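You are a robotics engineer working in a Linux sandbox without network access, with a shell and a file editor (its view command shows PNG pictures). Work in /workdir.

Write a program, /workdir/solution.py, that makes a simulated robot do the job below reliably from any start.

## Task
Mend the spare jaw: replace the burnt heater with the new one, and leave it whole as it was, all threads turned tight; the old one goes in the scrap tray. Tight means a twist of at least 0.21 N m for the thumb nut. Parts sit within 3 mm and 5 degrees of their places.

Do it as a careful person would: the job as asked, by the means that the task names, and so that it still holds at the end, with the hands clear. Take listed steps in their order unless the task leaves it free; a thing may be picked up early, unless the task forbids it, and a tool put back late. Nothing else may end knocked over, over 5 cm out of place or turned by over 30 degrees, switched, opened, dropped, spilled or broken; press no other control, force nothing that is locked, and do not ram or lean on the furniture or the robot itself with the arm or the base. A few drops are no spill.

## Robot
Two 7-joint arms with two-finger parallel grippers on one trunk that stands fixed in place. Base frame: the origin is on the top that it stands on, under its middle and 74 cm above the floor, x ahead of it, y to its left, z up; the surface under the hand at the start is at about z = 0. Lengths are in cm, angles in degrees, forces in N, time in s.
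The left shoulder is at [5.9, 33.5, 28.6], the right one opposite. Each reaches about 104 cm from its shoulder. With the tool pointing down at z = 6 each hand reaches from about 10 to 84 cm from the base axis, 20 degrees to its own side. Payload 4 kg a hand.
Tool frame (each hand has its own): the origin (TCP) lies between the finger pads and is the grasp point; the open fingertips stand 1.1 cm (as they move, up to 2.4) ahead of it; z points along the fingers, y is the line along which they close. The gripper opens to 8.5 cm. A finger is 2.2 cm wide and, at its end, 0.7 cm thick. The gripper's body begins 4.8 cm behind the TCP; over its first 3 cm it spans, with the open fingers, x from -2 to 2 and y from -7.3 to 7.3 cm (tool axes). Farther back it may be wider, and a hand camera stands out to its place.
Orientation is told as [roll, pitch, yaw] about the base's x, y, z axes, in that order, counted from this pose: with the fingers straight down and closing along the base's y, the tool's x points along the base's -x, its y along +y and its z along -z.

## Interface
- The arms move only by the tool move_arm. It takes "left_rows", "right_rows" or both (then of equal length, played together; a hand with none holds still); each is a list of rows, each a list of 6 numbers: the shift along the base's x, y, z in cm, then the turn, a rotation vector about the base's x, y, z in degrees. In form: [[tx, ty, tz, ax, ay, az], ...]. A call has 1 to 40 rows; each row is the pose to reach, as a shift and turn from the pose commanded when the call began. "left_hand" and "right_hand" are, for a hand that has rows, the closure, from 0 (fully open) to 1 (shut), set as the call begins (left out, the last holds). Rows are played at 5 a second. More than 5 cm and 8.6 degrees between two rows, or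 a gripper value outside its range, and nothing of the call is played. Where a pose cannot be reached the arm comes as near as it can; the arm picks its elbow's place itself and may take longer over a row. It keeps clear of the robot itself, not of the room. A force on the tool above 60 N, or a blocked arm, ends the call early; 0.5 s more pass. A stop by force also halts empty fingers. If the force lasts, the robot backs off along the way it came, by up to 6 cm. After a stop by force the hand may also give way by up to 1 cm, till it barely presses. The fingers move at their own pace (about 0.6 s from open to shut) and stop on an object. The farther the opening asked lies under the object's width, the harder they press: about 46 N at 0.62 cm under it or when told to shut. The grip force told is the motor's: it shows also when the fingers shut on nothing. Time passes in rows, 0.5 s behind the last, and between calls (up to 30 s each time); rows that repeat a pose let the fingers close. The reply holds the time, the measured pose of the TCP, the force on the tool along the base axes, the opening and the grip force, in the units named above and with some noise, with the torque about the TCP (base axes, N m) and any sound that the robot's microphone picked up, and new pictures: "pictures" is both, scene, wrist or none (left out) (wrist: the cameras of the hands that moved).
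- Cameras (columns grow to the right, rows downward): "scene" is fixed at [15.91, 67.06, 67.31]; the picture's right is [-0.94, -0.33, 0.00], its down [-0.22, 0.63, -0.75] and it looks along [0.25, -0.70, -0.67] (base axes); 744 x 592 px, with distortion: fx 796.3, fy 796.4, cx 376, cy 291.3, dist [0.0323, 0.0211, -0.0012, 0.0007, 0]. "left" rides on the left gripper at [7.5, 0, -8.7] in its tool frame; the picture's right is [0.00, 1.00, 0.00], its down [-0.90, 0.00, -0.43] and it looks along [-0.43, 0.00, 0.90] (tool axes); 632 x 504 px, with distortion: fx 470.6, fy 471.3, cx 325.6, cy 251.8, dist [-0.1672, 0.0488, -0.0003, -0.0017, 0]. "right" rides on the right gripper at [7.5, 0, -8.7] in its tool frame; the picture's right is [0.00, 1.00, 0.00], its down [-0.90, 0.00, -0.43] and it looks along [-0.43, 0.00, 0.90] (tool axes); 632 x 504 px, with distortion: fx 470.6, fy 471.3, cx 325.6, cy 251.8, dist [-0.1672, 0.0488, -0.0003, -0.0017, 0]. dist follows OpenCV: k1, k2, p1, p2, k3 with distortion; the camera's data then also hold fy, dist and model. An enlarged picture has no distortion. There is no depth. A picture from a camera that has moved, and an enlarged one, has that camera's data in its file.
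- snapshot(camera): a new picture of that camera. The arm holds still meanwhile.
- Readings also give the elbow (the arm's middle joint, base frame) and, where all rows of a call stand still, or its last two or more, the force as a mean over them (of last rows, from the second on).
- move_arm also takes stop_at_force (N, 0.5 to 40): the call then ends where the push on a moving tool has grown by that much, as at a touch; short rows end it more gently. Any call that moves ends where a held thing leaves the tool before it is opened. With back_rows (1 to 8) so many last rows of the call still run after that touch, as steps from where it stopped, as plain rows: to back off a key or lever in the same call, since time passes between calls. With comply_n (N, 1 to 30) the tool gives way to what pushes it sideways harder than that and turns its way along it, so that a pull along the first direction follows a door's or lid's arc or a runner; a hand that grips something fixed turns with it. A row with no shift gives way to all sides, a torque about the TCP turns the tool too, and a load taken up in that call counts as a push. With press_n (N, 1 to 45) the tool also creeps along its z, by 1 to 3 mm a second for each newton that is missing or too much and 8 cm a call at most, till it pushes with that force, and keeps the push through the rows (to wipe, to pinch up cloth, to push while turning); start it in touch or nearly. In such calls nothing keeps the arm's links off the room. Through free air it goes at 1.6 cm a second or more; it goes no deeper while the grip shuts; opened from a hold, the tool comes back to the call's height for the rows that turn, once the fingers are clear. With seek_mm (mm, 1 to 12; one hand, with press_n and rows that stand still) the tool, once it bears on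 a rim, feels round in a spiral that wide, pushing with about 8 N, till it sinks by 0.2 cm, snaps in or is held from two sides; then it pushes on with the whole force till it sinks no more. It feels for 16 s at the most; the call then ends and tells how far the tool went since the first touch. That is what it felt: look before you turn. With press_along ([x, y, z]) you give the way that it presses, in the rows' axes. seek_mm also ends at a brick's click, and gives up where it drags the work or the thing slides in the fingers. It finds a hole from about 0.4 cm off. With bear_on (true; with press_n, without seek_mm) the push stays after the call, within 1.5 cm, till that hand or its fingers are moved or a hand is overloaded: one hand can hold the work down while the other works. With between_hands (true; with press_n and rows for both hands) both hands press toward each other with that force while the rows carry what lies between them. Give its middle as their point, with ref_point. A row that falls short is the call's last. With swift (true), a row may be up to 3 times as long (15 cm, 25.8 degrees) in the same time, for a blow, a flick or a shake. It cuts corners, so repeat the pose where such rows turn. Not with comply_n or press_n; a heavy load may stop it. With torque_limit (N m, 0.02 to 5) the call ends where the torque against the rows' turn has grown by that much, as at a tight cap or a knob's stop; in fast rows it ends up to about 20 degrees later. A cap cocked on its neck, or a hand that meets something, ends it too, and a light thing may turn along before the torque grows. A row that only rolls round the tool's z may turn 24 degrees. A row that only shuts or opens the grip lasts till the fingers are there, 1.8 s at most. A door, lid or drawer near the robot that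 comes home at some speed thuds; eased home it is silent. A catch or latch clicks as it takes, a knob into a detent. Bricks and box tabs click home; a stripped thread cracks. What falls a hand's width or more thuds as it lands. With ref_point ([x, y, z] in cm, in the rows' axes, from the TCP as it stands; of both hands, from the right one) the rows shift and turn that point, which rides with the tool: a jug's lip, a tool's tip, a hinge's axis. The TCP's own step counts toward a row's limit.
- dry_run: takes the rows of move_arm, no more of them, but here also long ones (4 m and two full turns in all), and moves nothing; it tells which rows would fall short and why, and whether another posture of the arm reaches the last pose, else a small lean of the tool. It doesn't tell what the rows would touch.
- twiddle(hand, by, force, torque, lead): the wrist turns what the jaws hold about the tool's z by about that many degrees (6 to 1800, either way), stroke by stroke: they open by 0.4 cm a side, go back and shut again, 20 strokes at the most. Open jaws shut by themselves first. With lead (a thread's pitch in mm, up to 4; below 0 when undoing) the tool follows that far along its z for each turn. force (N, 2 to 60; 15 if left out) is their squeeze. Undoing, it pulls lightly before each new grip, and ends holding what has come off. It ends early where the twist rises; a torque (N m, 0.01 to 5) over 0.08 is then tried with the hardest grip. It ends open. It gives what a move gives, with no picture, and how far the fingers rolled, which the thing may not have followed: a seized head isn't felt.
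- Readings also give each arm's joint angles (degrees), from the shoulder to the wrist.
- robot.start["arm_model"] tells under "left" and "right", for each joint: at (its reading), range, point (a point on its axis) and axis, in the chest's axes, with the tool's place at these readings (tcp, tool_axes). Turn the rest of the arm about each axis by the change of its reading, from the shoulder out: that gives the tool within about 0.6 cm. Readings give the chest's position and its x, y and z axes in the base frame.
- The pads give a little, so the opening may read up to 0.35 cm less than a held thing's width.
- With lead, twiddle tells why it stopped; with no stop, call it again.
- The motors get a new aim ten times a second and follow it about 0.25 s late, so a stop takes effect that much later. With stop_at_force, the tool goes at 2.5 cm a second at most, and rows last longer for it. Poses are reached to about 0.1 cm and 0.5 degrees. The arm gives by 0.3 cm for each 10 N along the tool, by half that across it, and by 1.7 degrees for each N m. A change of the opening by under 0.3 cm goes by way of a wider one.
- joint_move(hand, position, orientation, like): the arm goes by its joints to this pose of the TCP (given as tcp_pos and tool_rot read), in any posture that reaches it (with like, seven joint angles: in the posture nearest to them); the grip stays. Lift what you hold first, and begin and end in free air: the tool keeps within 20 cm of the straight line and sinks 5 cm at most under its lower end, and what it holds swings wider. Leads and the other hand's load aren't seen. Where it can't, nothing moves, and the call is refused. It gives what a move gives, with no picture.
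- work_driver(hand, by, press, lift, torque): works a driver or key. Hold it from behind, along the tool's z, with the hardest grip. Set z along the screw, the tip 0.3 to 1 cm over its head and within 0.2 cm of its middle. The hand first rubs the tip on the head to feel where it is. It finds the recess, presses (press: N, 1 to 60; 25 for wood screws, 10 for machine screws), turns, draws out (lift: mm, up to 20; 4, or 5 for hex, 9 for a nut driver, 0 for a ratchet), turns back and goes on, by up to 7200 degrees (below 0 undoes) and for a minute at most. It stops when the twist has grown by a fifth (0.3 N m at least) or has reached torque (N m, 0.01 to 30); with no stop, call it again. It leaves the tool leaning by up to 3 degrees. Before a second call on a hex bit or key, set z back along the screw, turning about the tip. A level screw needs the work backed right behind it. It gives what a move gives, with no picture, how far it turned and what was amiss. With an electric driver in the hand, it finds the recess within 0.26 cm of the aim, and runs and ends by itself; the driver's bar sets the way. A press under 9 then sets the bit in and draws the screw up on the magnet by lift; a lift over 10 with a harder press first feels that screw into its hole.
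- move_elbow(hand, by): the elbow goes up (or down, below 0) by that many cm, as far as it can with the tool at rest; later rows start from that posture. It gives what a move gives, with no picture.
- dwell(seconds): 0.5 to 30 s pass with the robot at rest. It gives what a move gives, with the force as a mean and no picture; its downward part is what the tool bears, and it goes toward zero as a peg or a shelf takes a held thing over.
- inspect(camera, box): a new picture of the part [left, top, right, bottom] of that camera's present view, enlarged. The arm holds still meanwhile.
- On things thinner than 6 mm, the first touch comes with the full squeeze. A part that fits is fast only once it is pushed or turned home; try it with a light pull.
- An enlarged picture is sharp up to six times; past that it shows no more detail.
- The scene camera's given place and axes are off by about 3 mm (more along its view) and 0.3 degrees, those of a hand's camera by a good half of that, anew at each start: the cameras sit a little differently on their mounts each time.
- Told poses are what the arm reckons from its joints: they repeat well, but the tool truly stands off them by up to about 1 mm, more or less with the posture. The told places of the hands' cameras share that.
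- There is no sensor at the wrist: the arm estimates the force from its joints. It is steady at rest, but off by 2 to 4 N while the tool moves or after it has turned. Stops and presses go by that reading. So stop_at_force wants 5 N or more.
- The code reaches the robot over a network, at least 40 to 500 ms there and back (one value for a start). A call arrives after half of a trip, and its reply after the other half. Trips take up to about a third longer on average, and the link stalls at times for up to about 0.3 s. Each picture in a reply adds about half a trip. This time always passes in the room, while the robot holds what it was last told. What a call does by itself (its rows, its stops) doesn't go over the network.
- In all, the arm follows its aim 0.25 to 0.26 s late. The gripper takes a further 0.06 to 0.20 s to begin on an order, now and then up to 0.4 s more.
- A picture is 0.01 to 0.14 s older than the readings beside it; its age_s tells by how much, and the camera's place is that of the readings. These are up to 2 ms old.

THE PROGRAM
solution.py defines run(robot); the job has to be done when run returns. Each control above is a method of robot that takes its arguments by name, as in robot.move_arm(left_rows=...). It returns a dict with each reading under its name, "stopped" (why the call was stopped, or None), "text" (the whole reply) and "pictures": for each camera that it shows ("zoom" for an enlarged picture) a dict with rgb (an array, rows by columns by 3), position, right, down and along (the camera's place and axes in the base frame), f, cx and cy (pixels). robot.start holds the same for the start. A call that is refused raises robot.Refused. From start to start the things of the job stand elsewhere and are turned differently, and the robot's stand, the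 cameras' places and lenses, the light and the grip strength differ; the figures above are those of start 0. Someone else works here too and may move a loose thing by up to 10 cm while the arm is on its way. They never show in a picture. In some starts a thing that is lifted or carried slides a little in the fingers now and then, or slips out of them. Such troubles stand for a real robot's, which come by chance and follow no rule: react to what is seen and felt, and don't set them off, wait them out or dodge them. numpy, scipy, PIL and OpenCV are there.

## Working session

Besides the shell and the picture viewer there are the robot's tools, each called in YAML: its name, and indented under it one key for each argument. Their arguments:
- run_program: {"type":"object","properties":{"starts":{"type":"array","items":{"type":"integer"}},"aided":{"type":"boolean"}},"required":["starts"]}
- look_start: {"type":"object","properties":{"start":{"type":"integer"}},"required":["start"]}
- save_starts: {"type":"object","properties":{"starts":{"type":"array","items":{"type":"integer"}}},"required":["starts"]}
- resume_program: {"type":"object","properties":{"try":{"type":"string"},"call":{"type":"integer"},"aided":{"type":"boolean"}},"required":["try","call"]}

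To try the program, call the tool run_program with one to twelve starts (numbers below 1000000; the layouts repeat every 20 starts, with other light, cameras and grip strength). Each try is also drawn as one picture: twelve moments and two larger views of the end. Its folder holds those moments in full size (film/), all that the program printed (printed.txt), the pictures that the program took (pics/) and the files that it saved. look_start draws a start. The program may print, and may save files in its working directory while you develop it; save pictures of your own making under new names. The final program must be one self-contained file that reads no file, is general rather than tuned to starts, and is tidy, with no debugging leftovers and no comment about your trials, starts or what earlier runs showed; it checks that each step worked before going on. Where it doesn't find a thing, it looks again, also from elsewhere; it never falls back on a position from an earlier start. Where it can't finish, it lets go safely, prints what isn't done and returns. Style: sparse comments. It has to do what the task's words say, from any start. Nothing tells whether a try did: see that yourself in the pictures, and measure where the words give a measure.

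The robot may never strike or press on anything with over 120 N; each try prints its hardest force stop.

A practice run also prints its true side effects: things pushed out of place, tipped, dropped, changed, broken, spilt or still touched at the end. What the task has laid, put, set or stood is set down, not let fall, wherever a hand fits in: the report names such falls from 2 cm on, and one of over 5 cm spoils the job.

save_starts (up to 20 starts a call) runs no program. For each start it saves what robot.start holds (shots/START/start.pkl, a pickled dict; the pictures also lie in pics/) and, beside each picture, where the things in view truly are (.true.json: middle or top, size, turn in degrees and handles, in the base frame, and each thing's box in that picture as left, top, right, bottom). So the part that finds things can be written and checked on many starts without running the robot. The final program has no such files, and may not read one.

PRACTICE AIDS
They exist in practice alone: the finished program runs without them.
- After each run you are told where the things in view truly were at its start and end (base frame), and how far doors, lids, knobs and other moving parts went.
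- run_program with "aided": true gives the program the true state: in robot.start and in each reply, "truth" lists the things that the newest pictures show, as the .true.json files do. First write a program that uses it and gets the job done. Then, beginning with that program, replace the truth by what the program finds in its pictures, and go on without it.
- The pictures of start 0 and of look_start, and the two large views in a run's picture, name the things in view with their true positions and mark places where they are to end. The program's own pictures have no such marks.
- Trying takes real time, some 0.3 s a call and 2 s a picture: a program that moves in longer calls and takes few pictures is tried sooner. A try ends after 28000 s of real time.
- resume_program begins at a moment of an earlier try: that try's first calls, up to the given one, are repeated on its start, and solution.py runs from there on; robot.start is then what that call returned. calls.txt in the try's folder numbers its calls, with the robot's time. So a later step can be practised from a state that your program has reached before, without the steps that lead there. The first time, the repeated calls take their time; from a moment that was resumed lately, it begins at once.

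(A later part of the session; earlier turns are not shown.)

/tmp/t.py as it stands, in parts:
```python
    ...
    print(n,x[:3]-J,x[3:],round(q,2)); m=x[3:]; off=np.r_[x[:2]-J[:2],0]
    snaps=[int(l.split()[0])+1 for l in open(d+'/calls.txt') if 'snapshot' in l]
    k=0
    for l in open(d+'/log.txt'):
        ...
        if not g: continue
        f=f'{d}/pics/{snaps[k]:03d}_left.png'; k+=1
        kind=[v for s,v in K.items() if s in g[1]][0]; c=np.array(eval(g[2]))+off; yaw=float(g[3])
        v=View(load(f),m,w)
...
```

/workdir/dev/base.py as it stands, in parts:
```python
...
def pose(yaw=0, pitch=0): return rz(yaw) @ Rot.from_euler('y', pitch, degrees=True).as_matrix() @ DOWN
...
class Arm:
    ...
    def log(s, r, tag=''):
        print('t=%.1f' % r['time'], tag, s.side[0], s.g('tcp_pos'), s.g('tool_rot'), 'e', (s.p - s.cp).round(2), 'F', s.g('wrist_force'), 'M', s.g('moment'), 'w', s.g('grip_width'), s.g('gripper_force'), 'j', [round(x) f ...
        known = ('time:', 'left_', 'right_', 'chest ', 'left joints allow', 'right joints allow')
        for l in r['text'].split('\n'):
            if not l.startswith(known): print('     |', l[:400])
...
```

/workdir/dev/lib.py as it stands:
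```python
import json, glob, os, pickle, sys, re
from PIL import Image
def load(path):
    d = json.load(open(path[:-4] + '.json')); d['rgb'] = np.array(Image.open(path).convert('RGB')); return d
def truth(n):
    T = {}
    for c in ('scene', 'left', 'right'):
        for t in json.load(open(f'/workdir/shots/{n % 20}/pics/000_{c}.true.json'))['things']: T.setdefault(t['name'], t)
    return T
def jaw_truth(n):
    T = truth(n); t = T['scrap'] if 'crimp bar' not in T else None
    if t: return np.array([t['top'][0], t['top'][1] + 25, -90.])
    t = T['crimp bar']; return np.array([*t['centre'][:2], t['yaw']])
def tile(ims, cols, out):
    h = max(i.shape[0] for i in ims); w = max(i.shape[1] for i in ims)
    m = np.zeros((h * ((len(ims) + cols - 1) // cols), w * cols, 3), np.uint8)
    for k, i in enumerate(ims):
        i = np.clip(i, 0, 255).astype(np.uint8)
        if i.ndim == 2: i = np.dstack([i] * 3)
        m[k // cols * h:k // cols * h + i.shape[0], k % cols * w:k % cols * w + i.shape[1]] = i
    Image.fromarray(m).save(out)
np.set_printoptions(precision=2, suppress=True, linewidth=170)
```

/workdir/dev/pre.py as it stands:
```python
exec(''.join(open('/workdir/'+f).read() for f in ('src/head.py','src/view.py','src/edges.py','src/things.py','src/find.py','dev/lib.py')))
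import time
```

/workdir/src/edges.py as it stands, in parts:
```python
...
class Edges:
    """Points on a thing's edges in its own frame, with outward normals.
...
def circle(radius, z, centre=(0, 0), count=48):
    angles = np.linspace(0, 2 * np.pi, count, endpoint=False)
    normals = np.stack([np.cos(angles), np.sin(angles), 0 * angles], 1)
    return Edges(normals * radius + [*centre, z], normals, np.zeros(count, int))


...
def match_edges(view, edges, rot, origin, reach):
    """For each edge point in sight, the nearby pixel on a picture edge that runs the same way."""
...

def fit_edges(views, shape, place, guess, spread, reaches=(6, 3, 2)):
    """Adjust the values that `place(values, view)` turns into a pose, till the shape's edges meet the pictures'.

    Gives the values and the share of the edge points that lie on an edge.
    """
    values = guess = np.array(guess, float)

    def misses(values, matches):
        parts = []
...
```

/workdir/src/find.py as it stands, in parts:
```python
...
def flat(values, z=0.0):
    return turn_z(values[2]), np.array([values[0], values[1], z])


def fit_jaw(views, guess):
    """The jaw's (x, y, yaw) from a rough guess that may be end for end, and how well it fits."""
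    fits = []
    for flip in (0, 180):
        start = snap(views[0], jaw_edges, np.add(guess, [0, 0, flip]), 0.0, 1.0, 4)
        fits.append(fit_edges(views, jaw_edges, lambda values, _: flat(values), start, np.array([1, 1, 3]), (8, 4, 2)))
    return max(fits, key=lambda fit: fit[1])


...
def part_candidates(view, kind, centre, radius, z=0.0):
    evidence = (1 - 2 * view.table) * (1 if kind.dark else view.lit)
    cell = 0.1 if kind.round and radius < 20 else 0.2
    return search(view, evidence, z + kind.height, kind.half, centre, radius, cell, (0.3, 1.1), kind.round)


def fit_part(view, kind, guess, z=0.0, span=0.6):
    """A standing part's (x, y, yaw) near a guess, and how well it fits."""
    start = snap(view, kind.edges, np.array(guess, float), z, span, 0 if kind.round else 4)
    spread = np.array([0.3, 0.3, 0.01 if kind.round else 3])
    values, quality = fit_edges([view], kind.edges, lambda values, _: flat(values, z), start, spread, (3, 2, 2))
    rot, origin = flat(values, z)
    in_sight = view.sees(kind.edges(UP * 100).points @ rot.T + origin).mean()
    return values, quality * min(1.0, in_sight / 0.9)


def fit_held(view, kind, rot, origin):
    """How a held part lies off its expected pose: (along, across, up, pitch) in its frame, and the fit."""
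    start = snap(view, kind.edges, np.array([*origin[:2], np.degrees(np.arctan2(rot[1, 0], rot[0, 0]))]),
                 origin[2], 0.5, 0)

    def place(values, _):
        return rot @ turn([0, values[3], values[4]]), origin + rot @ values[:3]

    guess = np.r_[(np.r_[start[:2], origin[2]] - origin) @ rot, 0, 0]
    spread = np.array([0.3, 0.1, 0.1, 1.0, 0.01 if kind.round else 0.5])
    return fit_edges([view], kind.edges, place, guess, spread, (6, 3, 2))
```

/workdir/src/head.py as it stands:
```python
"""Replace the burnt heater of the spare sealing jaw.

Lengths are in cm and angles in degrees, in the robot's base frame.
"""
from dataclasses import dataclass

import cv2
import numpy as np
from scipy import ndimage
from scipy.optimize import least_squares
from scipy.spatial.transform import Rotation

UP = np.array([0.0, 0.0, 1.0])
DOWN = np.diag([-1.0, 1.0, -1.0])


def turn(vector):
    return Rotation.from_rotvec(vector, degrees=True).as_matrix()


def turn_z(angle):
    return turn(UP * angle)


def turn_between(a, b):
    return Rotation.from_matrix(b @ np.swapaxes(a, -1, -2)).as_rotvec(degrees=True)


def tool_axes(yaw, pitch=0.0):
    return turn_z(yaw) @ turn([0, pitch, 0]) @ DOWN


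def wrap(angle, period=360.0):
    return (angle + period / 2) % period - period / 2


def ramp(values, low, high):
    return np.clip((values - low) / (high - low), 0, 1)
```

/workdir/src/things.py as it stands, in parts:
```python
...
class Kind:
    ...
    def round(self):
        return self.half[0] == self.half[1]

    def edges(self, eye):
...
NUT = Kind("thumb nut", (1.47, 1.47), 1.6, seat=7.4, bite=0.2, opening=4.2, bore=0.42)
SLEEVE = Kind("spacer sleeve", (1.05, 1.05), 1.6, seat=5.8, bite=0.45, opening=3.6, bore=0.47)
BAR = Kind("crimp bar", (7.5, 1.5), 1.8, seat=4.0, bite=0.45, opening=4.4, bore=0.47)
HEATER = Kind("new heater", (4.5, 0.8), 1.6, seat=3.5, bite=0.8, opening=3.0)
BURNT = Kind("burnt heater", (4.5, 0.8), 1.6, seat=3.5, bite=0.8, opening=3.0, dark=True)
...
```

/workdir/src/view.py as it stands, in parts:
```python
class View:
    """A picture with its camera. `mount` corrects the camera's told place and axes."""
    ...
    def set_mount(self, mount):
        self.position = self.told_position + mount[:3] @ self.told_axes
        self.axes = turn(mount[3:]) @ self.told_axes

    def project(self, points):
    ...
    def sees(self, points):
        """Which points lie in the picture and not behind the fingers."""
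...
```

```bash
cd /workdir; ls runs/008_start0/pics/*.png | xargs -n1 basename | tr '\n' ' '; grep snapshot runs/008_start0/calls.txt | tr '\n' ';'; grep -c "  T " runs/008_start0/log.txt; tail -3 runs/008_start0/calls.txt;  sed -n 1,12p runs/008_start0/calls.txt
```

```text
000_left.png 000_right.png 000_scene.png 003_left.png 005_left.png 006_left.png 010_left.png 050_left.png 058_left.png 094_left.png 101_left.png 104_left.png 111_left.png 114_left.png 121_left.png 123_left.png 124_left.png 125_left.png 131_left.png 131_scene.png 133_left.png 135_left.png 136_left.png 137_left.png 141_left.png 143_left.png 144_left.png 147_left.png 150_left.png 152_left.png 154_left.png 166_left.png 168_left.png 171_left.png 174_left.png 175_left.png 177_left.png 180_left.png 182_left.png 185_left.png 188_left.png 189_left.png 191_left.png 194_left.png 196_left.png 199_left.png 202_left.png 203_left.png 205_left.png 207_left.png 210_left.png 213_left.png 216_left.png 217_left.png 220_left.png 223_left.png 242_left.png 252_left.png 275_left.png 277_left.png 279_left.png 284_left.png 287_left.png 288_left.png 291_left.png 294_left.png 335_left.png 338_left.png 340_left.png 343_left.png 343_scene.png 102 297.4 s snapshot;115 323.9 s snapshot;121 333.2 s snapshot;132 350.1 s snapshot;137 355.9 s snapshot;143 363.5 s snapshot;145 372.6 s snapshot;150 378.7 s snapshot;156 386.2 s snapshot;158 392.7 s snapshot;163 398.9 s snapshot;169 406.1 s snapshot;171 412.5 s snapshot;176 418.6 s snapshot;183 430.1 s snapshot;186 435.3 s snapshot;203 478.9 s snapshot;212 503.5 s snapshot;233 556.5 s snapshot;235 568.5 s snapshot;241 575.8 s snapshot;248 587.9 s snapshot;251 593.2 s snapshot;289 699.8 s snapshot;292 704.6 s snapshot;25
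294 707.1 s move_arm
295 709.7 s move_arm
296 711.1 s move_arm
1 2.6 s move_arm
2 4.2 s move_arm
3 7.0 s move_arm
4 10.3 s move_arm
5 14.3 s move_arm
6 17.0 s move_arm
7 18.9 s move_arm
8 21.6 s move_arm
9 22.8 s move_arm
10 26.6 s move_arm
11 31.4 s move_arm
12 35.3 s move_arm
```

```bash
cd /workdir; python3 - <<'E'
s=open('/tmp/t.py').read()
s=s.replace('''    snaps=[int(l.split()[0])+1 for l in open(d+'/calls.txt') if 'snapshot' in l]
''','''    files=sorted(glob.glob(d+'/pics/*_left.png')); pos=[np.array(json.load(open(f[:-4]+'.json'))['position']) for f in files]
''')
s=s.replace('''        f=f'{d}/pics/{snaps[k]:03d}_left.png'; k+=1
''','''        cam=tcp+Rotation.from_euler('xyz',rot,degrees=True).as_matrix()@DOWN@[7.5,0,-8.87]
        c=[i for i in range(k,len(files)) if np.linalg.norm(pos[i]-cam)<0.2]
        if not c: continue
        k=c[0]; f=files[k]; k+=1
''')
open('/tmp/t.py','w').write(s)
E
python3 /tmp/t.py
```

```text
0 [-0.03  0.04 -0.13] [ 0.2  -0.09  0.57  0.24  0.05  0.04] 0.96
   new heater runs/008_start0/pics/147_left.png [-0.12  0.19 -0.22] 0.9272521138191223 0.5459760174606786
  held thumb nut runs/008_start0/pics/220_left.png [ 0.09 -0.12  0.2   0.2   0.  ] 0.72 0
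  held thumb nut runs/008_start0/pics/291_left.png [ 0.1  -0.07  0.21  0.06 -0.  ] 0.71 0
20 [ 0.04 -0.02 -0.02] [ 0.21 -0.32  0.23  0.19  0.11  0.06] 0.94
   new heater runs/008_start20/pics/148_left.png [-0.05  0.13 -0.2 ] 0.9373087882995605 0.4473915930950281
  held new heater runs/008_start20/pics/160_left.png [-0.01 -0.11 -0.26  2.05 -0.15] 0.9 0
  held crimp bar runs/008_start20/pics/174_left.png [ 0.1   0.5   0.02  0.13 -0.12] 0.58 0
  held spacer sleeve runs/008_start20/pics/200_left.png [ 0.5 -0.5  0.   0.   0. ] 0.0 0
  held spacer sleeve runs/008_start20/pics/216_left.png [ 0.5 -0.5  0.   0.   0. ] 0.0 0
40 [-0.03 -0.13  0.32] [ 0.05  0.06  0.3  -0.12  0.04  0.08] 0.96
   new heater runs/008_start40/pics/146_left.png [-0.16  0.01  0.02] 0.9371618628501892 0.4925082298842343
   spacer sleeve runs/008_start40/pics/184_left.png [0.03 0.13 0.  ] 0.954746425151825 0.7625
   spacer sleeve runs/008_start40/pics/201_left.png [0.08 0.16 0.  ] 0.9469811320304871 0.7875
   thumb nut runs/008_start40/pics/215_left.png [0.14 0.08 0.  ] 0.9284411072731018 1.0
   thumb nut runs/008_start40/pics/276_left.png [0.14 0.11 0.  ] 0.93118816614151 0.9625
  held thumb nut runs/008_start40/pics/283_left.png [ 0.18  0.07  0.12 -0.19 -0.  ] 0.74 0
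42 [-0.01 -0.08  0.01] [-0.02 -0.13  0.14  0.14 -0.07 -0.01] 0.92
   new heater runs/008_start42/pics/145_left.png [0.03 0.01 0.41] 0.7779519557952881 0.4227747690396679
   new heater runs/008_start42/pics/149_left.png [-0.13 -0.01  0.01] 0.9310258030891418 0.5687979017243241
  held thumb nut runs/008_start42/pics/261_left.png [ 0.17  0.06  0.1   0.21 -0.  ] 0.75 0
43 [-0.01  0.08 -0.01] [ 0.12 -0.13  0.04  0.02  0.19  0.09] 0.95
   new heater runs/008_start43/pics/146_left.png [ 0.03  0.21 -0.54] 0.8165841102600098 0.4682468265768082
   new heater runs/008_start43/pics/151_left.png [-0.12  0.21  0.2 ] 0.9515586495399475 0.5735356830286258
  held crimp bar runs/008_start43/pics/180_left.png [ 0.18 -0.05  0.1   0.11  0.  ] 0.8 0
   spacer sleeve runs/008_start43/pics/200_left.png [-0.1   0.15  0.  ] 0.9467487335205078 0.8375
  held thumb nut runs/008_start43/pics/221_left.png [ 0.14 -0.17  0.2   0.13 -0.  ] 0.75 0
  held thumb nut runs/008_start43/pics/279_left.png [ 0.23 -0.12  0.15  0.03  0.  ] 0.75 1
  held thumb nut runs/008_start43/pics/327_left.png [ 0.18 -0.09  0.12  0.07 -0.  ] 0.88 0
48 [0.08 0.01 0.14] [ 0.23 -0.04 -0.19 -0.    0.14  0.12] 0.96
   new heater runs/008_start48/pics/146_left.png [0.02 0.12 0.34] 0.9501165747642517 0.5909090909090909
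  held crimp bar runs/008_start48/pics/179_left.png [ 0.28  0.5  -0.03  0.71  0.23] 0.49 0
   spacer sleeve runs/008_start48/pics/184_left.png [-0.04  0.15  0.  ] 0.9465259909629822 0.8
60 [ 0.09 -0.08 -0.25] [-0.09 -0.08  0.15 -0.07 -0.34 -0.21] 0.96
   new heater runs/008_start60/pics/146_left.png [-0.04 -0.04 -0.33] 0.9488425850868225 0.48863636363636365
  held thumb nut runs/008_start60/pics/219_left.png [ 0.19  0.02  0.09 -0.12  0.  ] 0.87 0
  held thumb nut runs/008_start60/pics/321_left.png [ 0.2   0.02  0.08 -0.04  0.  ] 0.81 0
  held thumb nut runs/008_start60/pics/390_left.png [ 0.24  0.02  0.1  -0.22  0.  ] 0.82 0
  held thumb nut runs/008_start60/pics/412_left.png [0.17 0.02 0.08 0.01 0.  ] 0.84 0
62 [-0.04  0.04 -0.08] [ 0.1  -0.01 -0.14  0.31 -0.02 -0.  ] 0.95
   new heater runs/008_start62/pics/146_left.png [-0.19  0.15  0.04] 0.9647438526153564 0.5322543369098143
   crimp bar runs/008_start62/pics/163_left.png [ 1.25  0.4  -0.08] 0.7048253417015076 0.7013888888888888
   crimp bar runs/008_start62/pics/168_left.png [-0.15  0.05  0.13] 0.779697835445404 0.75
  held thumb nut runs/008_start62/pics/221_left.png [ 0.19 -0.06  0.11 -0.17  0.  ] 0.75 0
  held thumb nut runs/008_start62/pics/266_left.png [ 0.19 -0.05  0.17  0.27 -0.  ] 0.75 0
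  held thumb nut runs/008_start62/pics/282_left.png [ 0.22 -0.01  0.11  0.03  0.  ] 0.78 1
  held thumb nut runs/008_start62/pics/326_left.png [ 0.21 -0.02  0.12 -0.19 -0.  ] 0.85 0
63 [-0.19 -0.2   0.02] [-0.03 -0.37 -0.09  0.01  0.03  0.06] 0.96
68 [ 0.13 -0.04  0.17] [ 0.1  -0.06  0.23  0.21  0.05  0.04] 0.96
   new heater runs/008_start68/pics/147_left.png [ 0.17 -0.45 -0.15] 0.854476273059845 0.45454545454545453
   new heater runs/008_start68/pics/152_left.png [ 0.01 -0.04 -0.17] 0.9285056591033936 0.506121510809118
  none new heater runs/008_start68/pics/158_left.png [21.13 17.76  0.8 ] [31.64  0.09 11.23]
  none new heater runs/008_start68/pics/174_left.png [21.13 17.76  0.8 ] [31.61 -0.09 11.14]
  none spacer sleeve runs/008_start68/pics/215_left.png [ 20.13 -11.04   0.8 ] [31.62  6.35 14.92]
  none spacer sleeve runs/008_start68/pics/232_left.png [ 20.13 -11.04   0.8 ] [31.66  6.07 15.  ]
  none thumb nut runs/008_start68/pics/273_left.png [20.23  1.16  0.8 ] [31.62  6.16 13.46]
  none thumb nut runs/008_start68/pics/276_left.png [20.23  1.16  0.8 ] [31.6   6.26 13.82]
  none thumb nut runs/008_start68/pics/282_left.png [20.23  1.16  0.8 ] [31.66  6.08 13.72]
  none thumb nut runs/008_start68/pics/288_left.png [20.23  1.16  0.8 ] [31.64  6.1  13.68]
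  none thumb nut runs/008_start68/pics/346_left.png [20.23  1.16  0.8 ] [31.64  6.08 12.29]
  held thumb nut runs/008_start68/pics/359_left.png [ 0.03  0.02  0.19  0.32 -0.  ] 0.71 0
  held thumb nut runs/008_start68/pics/363_left.png [ 0.19 -0.01  0.12 -0.13  0.  ] 0.84 0
  held thumb nut runs/008_start68/pics/403_left.png [ 0.18 -0.01  0.16  0.43 -0.  ] 0.75 0
('table', 'new heater') 12 mean [-0.05  0.04 -0.05  0.91  0.51] sd [0.1  0.17 0.27 0.06 0.05] min [0.78 0.42]
('held', 'new heater') 16 mean [ 0.02 -0.04 -0.01 -0.36 -0.28  0.82] sd [0.07 0.06 0.11 1.13 0.29 0.09] min [-0.78  0.62]
('table', 'crimp bar') 13 mean [0.07 0.05 0.08 0.93 0.82] sd [0.35 0.12 0.14 0.08 0.09] min [0.7 0.7]
('held', 'crimp bar') 16 mean [ 0.08  0.02  0.06  0.13 -0.    0.74] sd [0.08 0.19 0.04 0.27 0.15 0.08] min [-0.16  0.49]
('table', 'spacer sleeve') 20 mean [-0.03  0.06  0.    0.95  0.81] sd [0.05 0.06 0.   0.01 0.04] min [0.92 0.69]
('held', 'spacer sleeve') 32 mean [ 0.04 -0.08  0.01  0.49 -0.    0.61] sd [0.14 0.12 0.04 0.39 0.   0.17] min [-0.  0.]
('table', 'thumb nut') 18 mean [-0.02  0.06  0.    0.93  0.94] sd [0.07 0.04 0.   0.01 0.03] min [0.9  0.88]
('held', 'thumb nut') 92 mean [ 0.12 -0.03  0.11  0.01 -0.    0.81] sd [0.05 0.06 0.04 0.23 0.   0.05] min [-0.    0.69]
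```

```bash
cd /workdir; cat > /tmp/t.py <<'E'
exec(open('dev/pre.py').read())
def place(x,v):
    v.set_mount(x[3:9]); return flat(x)
def tips(zt,hw):
    P=[];N=[]
    for s in (-1,1):
        for y in np.linspace(0.15,0.45,8): P.append([1.1,s*(hw+y),zt]); N.append([1,0,0])
        for x in np.linspace(-.7,.8,12): P.append([x,s*hw,zt]); N.append([0,-s,0])
    return Edges(np.array(P),np.array(N,float),np.zeros(len(P),int))
t=np.radians(25.45); A=np.array([[0,1,0],[-np.cos(t),0,-np.sin(t)],[-np.sin(t),0,np.cos(t)]])
def tool(v,side):
    R=v.told_axes.T@A; return R, v.told_position-R@[7.5,0,-8.87 if side=='left' else -8.71]
out=[];ims=[]
for d in sorted(glob.glob('runs/010_*')):
    n=int(d.split('start')[1]); J=jaw_truth(n)
    for side in ('left','right'):
        fs=sorted(glob.glob(f'{d}/pics/*_{side}.png'))[-4:]
        vs=[View(load(f),None,8.5) for f in fs]
        x,q=fit_edges(vs,jaw_edges,place,np.r_[J,np.zeros(6)],np.array([1,1,3,.15,.15,.15,.15,.15,.15]),(8,4,2,2))
        row=[]
        for m in (x[3:],np.zeros(6)):
            fv=[View(load(f),m) for f in fs]
            def pl(y,v):
                R,o=tool(v,side); return R,o+R@[y[0],y[1],y[2]]
            y,qq=fit_edges(fv,lambda e:tips(1.15,4.27),pl,np.zeros(3),np.array([1,1,.001]),(12,6,3,2))
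            row+=[y[0],y[1],qq]
            if len(ims)<2 and m.any():
                v=fv[2];R,o=pl(y,v); im=cv2.resize(v.rgb,None,fx=2,fy=2,interpolation=cv2.INTER_CUBIC)*1.5
                for p in v.project(tips(1.15,4.27).points@R.T+o): cv2.circle(im,(int(p[0]*2+1),int(p[1]*2+1)),1,(0,255,255),-1)
                ims.append(im[580:850,150:1100])
        per=np.array([fit_edges([v],jaw_edges,lambda y,_:flat(y),x[:3],np.array([1,1,3]),(3,2))[0]-x[:3] for v in vs])
        print(n,side[0],x[:3]-J,x[3:],'tips',np.array(row),'per-view',abs(per).max(0)); out.append(row)
out=np.array(out); print(out[::2].mean(0),out[::2].std(0),out[1::2].mean(0),out[1::2].std(0))
tile(ims,2,'pics/m1.png')
E
python3 /tmp/t.py
```

```text
204 l [-0.11  0.05  0.29] [ 0.06  0.04  0.19 -0.05 -0.18  0.17] tips [-0.31  0.05  0.48 -0.25  0.01  0.51] per-view [0.08 0.04 0.03]
204 r [-0.04  0.04 -0.65] [ 0.1  -0.16  0.    0.39  0.25 -0.54] tips [-0.1   0.07  0.52 -0.24 -0.01  0.71] per-view [0.01 0.   0.04]
205 l [ 0.01  0.03 -0.37] [-0.1  -0.15 -0.12  0.13 -0.18 -0.28] tips [-0.31 -0.12  0.48  0.46  0.02  0.2 ] per-view [0.01 0.01 0.02]
205 r [ 0.04 -0.01  0.31] [ 0.17 -0.11  0.26 -0.08 -0.12  0.24] tips [-0.25  0.03  0.75 -0.12 -0.05  0.31] per-view [0.03 0.02 0.03]
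206 l [ 0.02 -0.02 -0.28] [ 0.15 -0.13 -0.14  0.17 -0.04 -0.4 ] tips [-0.26 -0.02  0.51 -0.32 -0.22  0.93] per-view [0.01 0.01 0.03]
206 r [ 0.   -0.02  0.42] [-0.08 -0.31 -0.13  0.23 -0.03  0.24] tips [-0.23  0.04  0.73  0.29  0.1   0.42] per-view [0.02 0.01 0.01]
210 l [ 0.02 -0.05  0.07] [-0.09 -0.17  0.01  0.28 -0.07 -0.17] tips [-0.14 -0.13  0.88 -0.28 -0.08  0.64] per-view [0.   0.04 0.01]
210 r [-0.14 -0.09  0.59] [-0.01  0.1  -0.13 -0.12 -0.05  0.58] tips [-0.29  0.    0.73 -0.13 -0.07  0.64] per-view [0.02 0.06 0.05]
211 l [ 0.01  0.02 -0.24] [-0.23 -0.14 -0.    0.07 -0.19 -0.45] tips [-0.27 -0.05  0.57 -0.38  0.1   0.66] per-view [0.   0.01 0.01]
211 r [-0.1   0.01  0.62] [-0.03  0.05 -0.32 -0.02 -0.23  0.52] tips [-0.34 -0.02  0.49 -0.18  0.06  0.67] per-view [0.01 0.02 0.02]
213 l [-0.05  0.   -0.01] [-0.27 -0.19  0.17  0.27 -0.25  0.02] tips [-0.2  -0.14  0.65 -0.39 -0.03  0.57] per-view [0.   0.04 0.07]
213 r [-0.    0.06  0.37] [ 0.03  0.06 -0.11  0.09 -0.31  0.48] tips [-0.24  0.03  0.78 -0.1  -0.14  0.65] per-view [0.03 0.02 0.02]
214 l [-0.13 -0.06  0.  ] [ 0.   -0.18 -0.11  0.02 -0.17  0.2 ] tips [-0.31 -0.02  0.69 -0.03 -0.06  0.27] per-view [0.02 0.04 0.01]
214 r [-0.17  0.05  0.1 ] [-0.11 -0.11  0.16  0.32 -0.25  0.06] tips [-0.14 -0.05  0.94 -0.23 -0.07  0.65] per-view [0.01 0.01 0.02]
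215 l [-0.04  0.13  0.12] [-0.18 -0.15 -0.03  0.07 -0.29 -0.  ] tips [-0.23 -0.16  0.67 -0.11  0.05  0.32] per-view [0.01 0.02 0.04]
215 r [0.04 0.07 0.35] [ 0.07 -0.19 -0.5  -0.05 -0.03  0.24] tips [-0.28  0.07  0.76  0.1   0.13  0.33] per-view [0.03 0.01 0.03]
[-0.25 -0.07  0.61 -0.16 -0.03  0.51] [0.06 0.07 0.13 0.26 0.09 0.22] [-0.23  0.02  0.71 -0.08 -0.01  0.55] [0.07 0.04 0.14 0.17 0.09 0.15]
```

View /workdir/pics/m1.png

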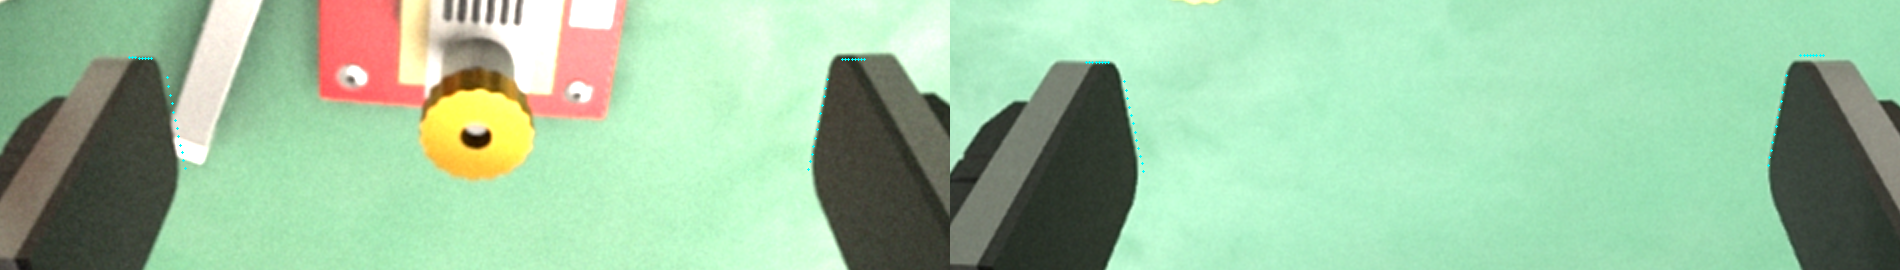

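```bash
cd /workdir; cat > /tmp/t.py <<'E'
exec(open('dev/pre.py').read())
t=np.radians(25.45); A=np.array([[0,1,0],[-np.cos(t),0,-np.sin(t)],[-np.sin(t),0,np.cos(t)]])
np.set_printoptions(precision=3)
for d,side,step in (('runs/008_start40','left',4),('runs/010_start215','left',1),('runs/010_start215','right',1)):
    rows=[]
    for l in open(d+'/log.txt'):
        g=re.match(r't=([\d.]+) (.*?) ?([lr]) (\[.*?\]) (\[.*?\]) e',l)
        if g and g[3]==side[0]: rows.append((np.array(eval(g[4])),np.array(eval(g[5]))))
    k=0
    for f in sorted(glob.glob(f'{d}/pics/*_{side}.json'))[1::step]:
        p=json.load(open(f)); ax=np.array([p['right'],p['down'],p['along']]); Rc=Rotation.from_matrix(ax.T@A).as_matrix()
        c=[]
        for i,(tcp,rot) in enumerate(rows):
            R=Rotation.from_euler('xyz',rot,degrees=True).as_matrix()@DOWN
            dp=np.array(p['position'])-tcp-Rc@[7.5,0,-8.87 if side=='left' else -8.71]
            if np.linalg.norm(dp)<.2 and np.linalg.norm(turn_between(R,Rc))<1: c.append((tcp,rot[2],dp,turn_between(R,Rc)))
        if len(c)==1: print(f[-14:],*c[0])
E
python3 /tmp/t.py
```

```text
/003_left.json [31.41 -5.07 19.93] 9.9 [ 0.027  0.001 -0.021] [ 0.079 -0.031  0.046]
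/103_left.json [31.48  1.16 12.03] 89.9 [-0.001  0.04  -0.048] [0.123 0.016 0.016]
/132_left.json [31.54 -5.04 10.96] 90.0 [ 0.031  0.004 -0.025] [ 0.059 -0.002  0.031]
/140_left.json [ 31.57 -28.05  14.02] 90.0 [-0.021  0.046 -0.007] [ 0.1   -0.056  0.033]
/149_left.json [27.67 23.1  13.  ] 151.9 [ 0.002  0.032 -0.028] [0.044 0.023 0.012]
/176_left.json [31.51 -4.85 11.53] 90.0 [ 0.027  0.06  -0.054] [ 0.095 -0.02   0.006]
/187_left.json [ 20.02 -16.03  13.02] 90.0 [ 0.003  0.004 -0.029] [ 0.088 -0.017  0.03 ]
/207_left.json [ 31.5  -10.98  11.38] 89.9 [-0.017  0.046 -0.045] [ 0.139 -0.087  0.092]
/267_left.json [31.46  1.15  9.8 ] 172.0 [ 0.011  0.01  -0.039] [0.104 0.014 0.054]
/279_left.json [ 20.03 -10.05  13.06] 90.0 [0.039 0.026 0.025] [ 0.136 -0.048  0.033]
/328_left.json [ 31.47 -11.26  10.  ] 160.5 [-0.01   0.013 -0.038] [0.03  0.006 0.087]
/009_left.json [29.94 -8.05 37.97] 90.1 [0.044 0.054 0.041] [-0.043  0.045  0.048]
/012_left.json [31.99 -4.98 37.99] 179.8 [ 0.032 -0.03  -0.003] [ 0.008  0.051 -0.025]
/015_left.json [53.46 -6.74 36.77] 90.1 [0.    0.015 0.042] [ 0.095 -0.052 -0.004]
/019_left.json [23.35  0.59 24.02] -10.1 [-0.062 -0.021 -0.019] [-0.036 -0.124 -0.083]
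/024_left.json [25.48 -5.18 30.01] 80.0 [ 0.026 -0.023 -0.004] [ 0.036 -0.046  0.029]
/029_left.json [28.44 -0.38 20.02] 169.9 [-0.017  0.04  -0.02 ] [-0.065 -0.01  -0.013]
/034_left.json [27.4   5.22 29.99] -100.1 [-0.004  0.019  0.035] [-0.036 -0.099 -0.047]
081_right.json [29.97  8.03 37.97] -90.0 [ 0.07  -0.05   0.029] [ 0.033  0.057 -0.048]
084_right.json [31.97  5.01 37.97] -179.9 [ 0.024 -0.041  0.038] [ 0.083  0.008 -0.033]
086_right.json [53.47  6.67 36.77] -89.9 [ 0.018 -0.036 -0.004] [ 0.028 -0.031 -0.041]
090_right.json [27.1  -3.23 24.01] 100.2 [ 0.027 -0.036  0.039] [ 0.135 -0.083 -0.001]
095_right.json [31.65  0.95 30.03] -170.2 [ 0.052 -0.07  -0.029] [ 0.028 -0.059 -0.077]
100_right.json [26.19  1.92 19.97] -80.2 [ 0.013 -0.039  0.029] [ 0.143 -0.067  0.011]
104_right.json [21.26 -0.94 29.95] 10.2 [ 0.019 -0.032  0.042] [ 0.193 -0.059 -0.038]
```

```bash
cd /workdir; python3 - <<'E'
s=open('src/edges.py').read()
a=s.index('def fit_edges')
s=s[:a]+'''def fit_edges(targets, guess, spread, reaches=(6, 3, 2)):
    """Adjust some values till the edges of each target (view, shape, place) meet those of its picture.

    `place(values, view)` gives the shape's pose. Returns the values and the share of edge points that fit.
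    """
    values = guess = np.array(guess, float)

    def misses(values, matches):
        parts = []
        for (view, _, place), (points, pixels, normals, _) in zip(targets, matches):
            rot, origin = place(values, view)
            parts.append(((view.project(points @ rot.T + origin) - pixels) * normals).sum(1))
        return np.concatenate(parts)

    for reach in reaches:
        matches = []
        for view, shape, place in targets:
            rot, origin = place(values, view)
            matches.append(match_edges(view, shape((view.position - origin) @ rot), rot, origin, reach))
        weight = np.concatenate([match[3] for match in matches])
        if len(weight) < 12:
            return values, 0.0

        def cost(values):
            miss = misses(values, matches) * 4 / reach
            return np.r_[weight * np.sign(miss) * np.sqrt(np.log1p(miss ** 2)), (values - guess) / spread]

        values = least_squares(cost, values, x_scale=spread, max_nfev=15).x
    return values, float(np.mean(weight * (np.abs(misses(values, matches)) < 1.0)))


'''
open('src/edges.py','w').write(s)
s=open('src/find.py').read()
s=s.replace('fit_edges(views, jaw_edges, lambda values, _: flat(values), start,','fit_edges([(view, jaw_edges, lambda values, _: flat(values)) for view in views], start,')
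s=s.replace('fit_edges([view], kind.edges, lambda values, _: flat(values, z), start,','fit_edges([(view, kind.edges, lambda values, _: flat(values, z))], start,')
s=s.replace('fit_edges([view], kind.edges, place, guess,','fit_edges([(view, kind.edges, place)], guess,')
open('src/find.py','w').write(s)
E
cat > /tmp/t.py <<'E'
exec(open('dev/pre.py').read())
def place(x,v):
    v.set_mount(x[3:9]); return flat(x)
def tips(xt,hw,sl):
    P=[];N=[]
    for s in (-1,1):
        for y in np.linspace(0.15,0.6,24): P.append([xt,s*(hw+y),1.1]); N.append([1,0,0])
        for x in np.linspace(-.7,.5,24): P.append([x,s*(hw+sl*x),1.1]); N.append([0,-s,0])
    return Edges(np.array(P),np.array(N,float),np.zeros(len(P),int))
t=np.radians(25.45); A=np.array([[0,1,0],[-np.cos(t),0,-np.sin(t)],[-np.sin(t),0,np.cos(t)]])
def tool(v,side):
    R=v.told_axes.T@A; return R, v.told_position-R@[7.5,0,-8.87 if side=='left' else -8.71]
sets=[]
for d in sorted(glob.glob('runs/010_*')):
    n=int(d.split('start')[1]); J=jaw_truth(n)
    for side in ('left','right'):
        fs=sorted(glob.glob(f'{d}/pics/*_{side}.png'))[-4:]
        vs=[View(load(f),None,8.5) for f in fs]
        sp=np.array([1,1,3,.15,.15,.15,.15,.15,.15])
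        x,q=fit_edges([(v,jaw_edges,place) for v in vs],np.r_[J,np.zeros(6)],sp,(8,4,2,2))
        sets.append([n,side,vs,[View(load(f)) for f in fs],x,J])
dims=np.array([.87,4.3,0])
np.set_printoptions(precision=3)
for it in range(5):
    H=np.zeros((3,3));g=np.zeros(3);out=[]
    for S in sets:
        n,side,vs,fv,x,J=S
        def pl(y,v):
            v.set_mount(y[3:9]); return tool(v,side)
        T=[(v,jaw_edges,place) for v in vs]+[(v,lambda e:tips(*dims),pl) for v in fv]
        y,q=fit_edges(T,x,sp,(8,4,2)); S[4]=y
        for v in fv:
            R,o=pl(y,v); m=match_edges(v,tips(*dims),R,o,3)
            f=lambda d:((v.project(tips(*d).points@R.T+o)-m[1])*m[2]).sum(1)
            r=f(dims); Jm=np.stack([(f(dims+1e-4*e)-r)/1e-4 for e in np.eye(3)],1); w=m[3]/(1+(r/1.5)**2)
            H+=Jm.T@(Jm*w[:,None]); g+=Jm.T@(w*r)
        per=np.array([fit_edges([(v,jaw_edges,lambda y,_:flat(y))],y[:3],np.array([1,1,3]),(3,2))[0]-y[:3] for v in vs])
        out.append((n,side[0],y[:3]-J,y[3:],round(q,2),np.median(abs(r)).round(2),abs(per).max(0)))
    dims=dims-np.linalg.solve(H,g)*(1.5 if it<4 else 1); print(dims)
for o in out: print(*o)
print(np.mean([o[3] for o in out[::2]],0),np.mean([o[3] for o in out[1::2]],0))
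E
python3 /tmp/t.py
```

```text
[ 0.868  4.294 -0.002]
[ 0.865  4.289 -0.   ]
[ 0.862  4.285 -0.001]
[ 0.86   4.283 -0.001]
[ 0.859  4.281 -0.001]
204 l [-0.108  0.05  -0.118] [ 0.077  0.05   0.202 -0.065 -0.103 -0.235] 0.92 0.1 [0.075 0.043 0.041]
204 r [-0.046  0.037 -0.134] [-0.016  0.002  0.017  0.129  0.031 -0.094] 0.94 0.17 [0.042 0.023 0.013]
205 l [0.008 0.033 0.01 ] [-0.043 -0.14  -0.09   0.093 -0.14   0.138] 0.95 0.28 [0.01  0.009 0.021]
205 r [ 0.033 -0.01   0.047] [ 0.156 -0.067  0.213 -0.133 -0.113 -0.029] 0.94 0.15 [0.018 0.04  0.027]
206 l [ 0.017 -0.02   0.024] [ 0.224 -0.073 -0.099  0.061  0.019 -0.058] 0.94 0.1 [0.02  0.009 0.054]
206 r [-0.005 -0.026  0.07 ] [-0.104 -0.228 -0.16   0.118 -0.022 -0.122] 0.96 0.11 [0.008 0.012 0.015]
210 l [ 0.02  -0.061  0.006] [ 0.11  -0.004 -0.002  0.008  0.225 -0.131] 0.92 0.21 [0.016 0.092 0.026]
210 r [-0.136 -0.091  0.022] [ 0.044  0.123 -0.19  -0.141  0.105  0.031] 0.93 0.11 [0.012 0.076 0.036]
211 l [0.007 0.016 0.051] [-0.163 -0.097 -0.025  0.014 -0.121 -0.116] 0.95 0.24 [0.005 0.018 0.039]
211 r [-0.094  0.015  0.102] [ 0.021  0.019 -0.348  0.03  -0.084  0.012] 0.96 0.06 [0.017 0.038 0.032]
213 l [-0.052 -0.001  0.004] [-0.082 -0.09   0.177  0.092  0.013  0.131] 0.95 0.13 [0.011 0.06  0.044]
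213 r [-0.009  0.063 -0.009] [ 0.014  0.118 -0.173  0.009 -0.273  0.088] 0.96 0.17 [0.014 0.03  0.008]
214 l [-0.133 -0.058  0.02 ] [-0.023 -0.223 -0.11   0.088 -0.214  0.192] 0.95 0.07 [0.029 0.041 0.017]
214 r [-0.164  0.047  0.052] [-0.027  0.046  0.127  0.062 -0.115  0.055] 0.96 0.1 [0.059 0.015 0.043]
215 l [-0.039  0.125 -0.039] [ 0.008 -0.09   0.016 -0.043 -0.01  -0.06 ] 0.94 0.18 [0.016 0.022 0.035]
215 r [0.032 0.069 0.044] [-0.002 -0.177 -0.563 -0.052 -0.105 -0.121] 0.96 0.15 [0.012 0.025 0.033]
[ 0.014 -0.083  0.009  0.031 -0.041 -0.017] [ 0.011 -0.02  -0.135  0.003 -0.072 -0.023]
```

```bash
cd /workdir; python3 - <<'E'
s=open('src/things.py').read()
s+='''def fingertip_edges(_):
    """The front and inner edges of the open fingertips, in the tool's frame."""
    run = np.linspace(0, 1, 24)[:, None]
    points, normals = [], []
    for side in (-1, 1):
        points += [([0.86, 4.43, 1.1] + run * [0, 0.45, 0]) * [1, side, 1],
                   ([-0.7, 4.28, 1.1] + run * [1.2, 0, 0]) * [1, side, 1]]
        normals += [0 * run + [1, 0, 0], 0 * run + [0, -side, 0]]
    return Edges(np.vstack(points), np.vstack(normals), np.zeros(4 * len(run), int))


'''
open('src/things.py','w').write(s)
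s=open('src/find.py').read()
s+='''def calibrate(views, tools, jaw):
    """Fit the jaw's (x, y, yaw) and the camera's mount to views of the jaw taken with open fingers."""

    def placed(pose):
        def place(values, view):
            view.set_mount(values[3:])
            return pose or flat(values)
        return place

    targets = [(view, jaw_edges, placed(None)) for view in views]
    spread = np.array([1, 1, 3] + [0.2] * 6)
    values, _ = fit_edges(targets, np.r_[jaw, np.zeros(6)], spread, (8, 4, 2))
    for view, tool in zip(views, tools):
        unmasked = copy(view)
        unmasked.opening = None
        targets.append((unmasked, fingertip_edges, placed(tool)))
    values, quality = fit_edges(targets, values, spread, (8, 4, 2, 2))
    return values[:3], values[3:], quality


'''
open('src/find.py','w').write(s)
s=open('src/head.py').read()
s=s.replace('from dataclasses','from copy import copy\nfrom dataclasses')
open('src/head.py','w').write(s)
E
cat > dev/data8.py <<'E'
exec(open('/workdir/dev/pre.py').read())
K={'nut':NUT,'sleeve':SLEEVE,'bar':BAR,'new':HEATER,'burnt':BURNT}
t=np.radians(25.45); A=np.array([[0,1,0],[-np.cos(t),0,-np.sin(t)],[-np.sin(t),0,np.cos(t)]])
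def tool(v):
    R=v.told_axes.T@A; return R, v.told_position-R@[7.5,0,-8.87]
def build():
    items=[]
    for d in sorted(glob.glob('/workdir/runs/008_*')):
        n=int(d.split('start')[1]); J=jaw_truth(n)
        vs=[View(load(f),None,8.5) for f in sorted(glob.glob(d+'/pics/*_left.png'))[1:4]]
        x,m,q=calibrate(vs,[tool(v) for v in vs],J)
        print(n,x-J,m,round(q,2)); off=np.r_[x[:2]-J[:2],0]
        files=sorted(glob.glob(d+'/pics/*_left.png')); pos=[np.array(json.load(open(f[:-4]+'.json'))['position']) for f in files]
        k=0
        for l in open(d+'/log.txt'):
            g=re.match(r't=([\d.]+) (.*?) ?l (\[.*?\]) (\[.*?\]) e .* w ([\d.]+) ([\d.]+) j',l)
            if g: tcp,rot,w,F=np.array(eval(g[3])),eval(g[4]),float(g[5]),float(g[6])
            g=re.match(r'\s+T (.*) (\[.*\]) (\S+) (\S+)',l)
            if not g: continue
            cam=tcp+Rotation.from_euler('xyz',rot,degrees=True).as_matrix()@DOWN@[7.5,0,-8.87]
            c=[i for i in range(k,len(files)) if np.linalg.norm(pos[i]-cam)<0.2]
            if not c: continue
            k=c[0]; f=files[k]; k+=1
            key=[s for s in K if s in g[1]][0]; c=np.array(eval(g[2]))+off
            if np.hypot(*(c-tcp)[:2])<10: items.append(dict(n=n,f=f,key=key,c=c,yaw=float(g[3]),tilt=g[4],m=m,w=w,F=F,tcp=tcp,hy=rot[2]))
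    pickle.dump(items,open('/tmp/items.pkl','wb'))
if not os.path.exists('/tmp/items.pkl'): build()
items=pickle.load(open('/tmp/items.pkl','rb'))
def overlay(v,kind,R,o,size=(330,200),zoom=2,gain=1.3):
    e=kind.edges((v.position-o)@R); P=e.points@R.T+o; px=v.project(P)
    im=cv2.resize(v.rgb,None,fx=zoom,fy=zoom,interpolation=cv2.INTER_CUBIC)*gain
    for p,s in zip(px,v.sees(P)): cv2.circle(im,(int((p[0]+.5)*zoom),int((p[1]+.5)*zoom)),1,(255,0,255) if s else (255,255,0),-1)
    c=((px.max(0)+px.min(0))/2*zoom).astype(int); im=np.pad(im,((800,800),(800,800),(0,0)))
    return im[c[1]+800-size[0]:c[1]+800+size[0],c[0]+800-size[1]:c[0]+800+size[1]]
E
cat > /tmp/t.py <<'E'
exec(open('dev/data8.py').read())
res={};ims={}
for it in items:
    kind=K[it['key']]; c=it['c']; v=View(load(it['f']),it['m'],it['w'])
    if c[2]<1.3:
        cs=[s for s in part_candidates(v,kind,c[:2],12) if np.hypot(s[1]-c[0],s[2]-c[1])<2]
        if not cs: continue
        y,q=fit_part(v,kind,cs[0][1:])
        e=np.r_[(y[:2]-c[:2])@turn_z(it['hy'])[:2,:2],0 if kind.round else wrap(y[2]-it['yaw'],180)]
        k=('table',kind.name); res.setdefault(k,[]).append([*e,cs[0][0],q]); R,o=flat(y)
    elif it['F']>20:
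        R=turn_z(it['hy']+180); o=c-[0,0,1.0 if kind is BAR else .8]
        y,q=fit_held(v,kind,R,o); k=('held',kind.name)
        res.setdefault(k,[]).append([*y,q]); R,o=R@turn([0,y[3],y[4]]),o+R@y[:3]
    else: continue
    ims.setdefault(k,{}).setdefault(it['n'],overlay(v,kind,R,o,(330,110) if not kind.round else (130,130)))
for k,r in res.items():
    r=np.array(r); m=np.median(r,0); print(k,len(r),'med',m,'mad',1.48*np.median(abs(r-m),0),'min',np.sort(r[:,-1])[:3])
tile(list(ims['table','new heater'].values())[:4]+list(ims['held','new heater'].values())[:4],8,'pics/m1.png')
tile(sum([list(ims[a,b].values())[:7] for a,b in (('table','spacer sleeve'),('held','spacer sleeve'),('held','thumb nut'))],[]),7,'pics/m2.png')
E
python3 /tmp/t.py
```

```text
bash:  3052 Killed                     python3 /tmp/t.py
```

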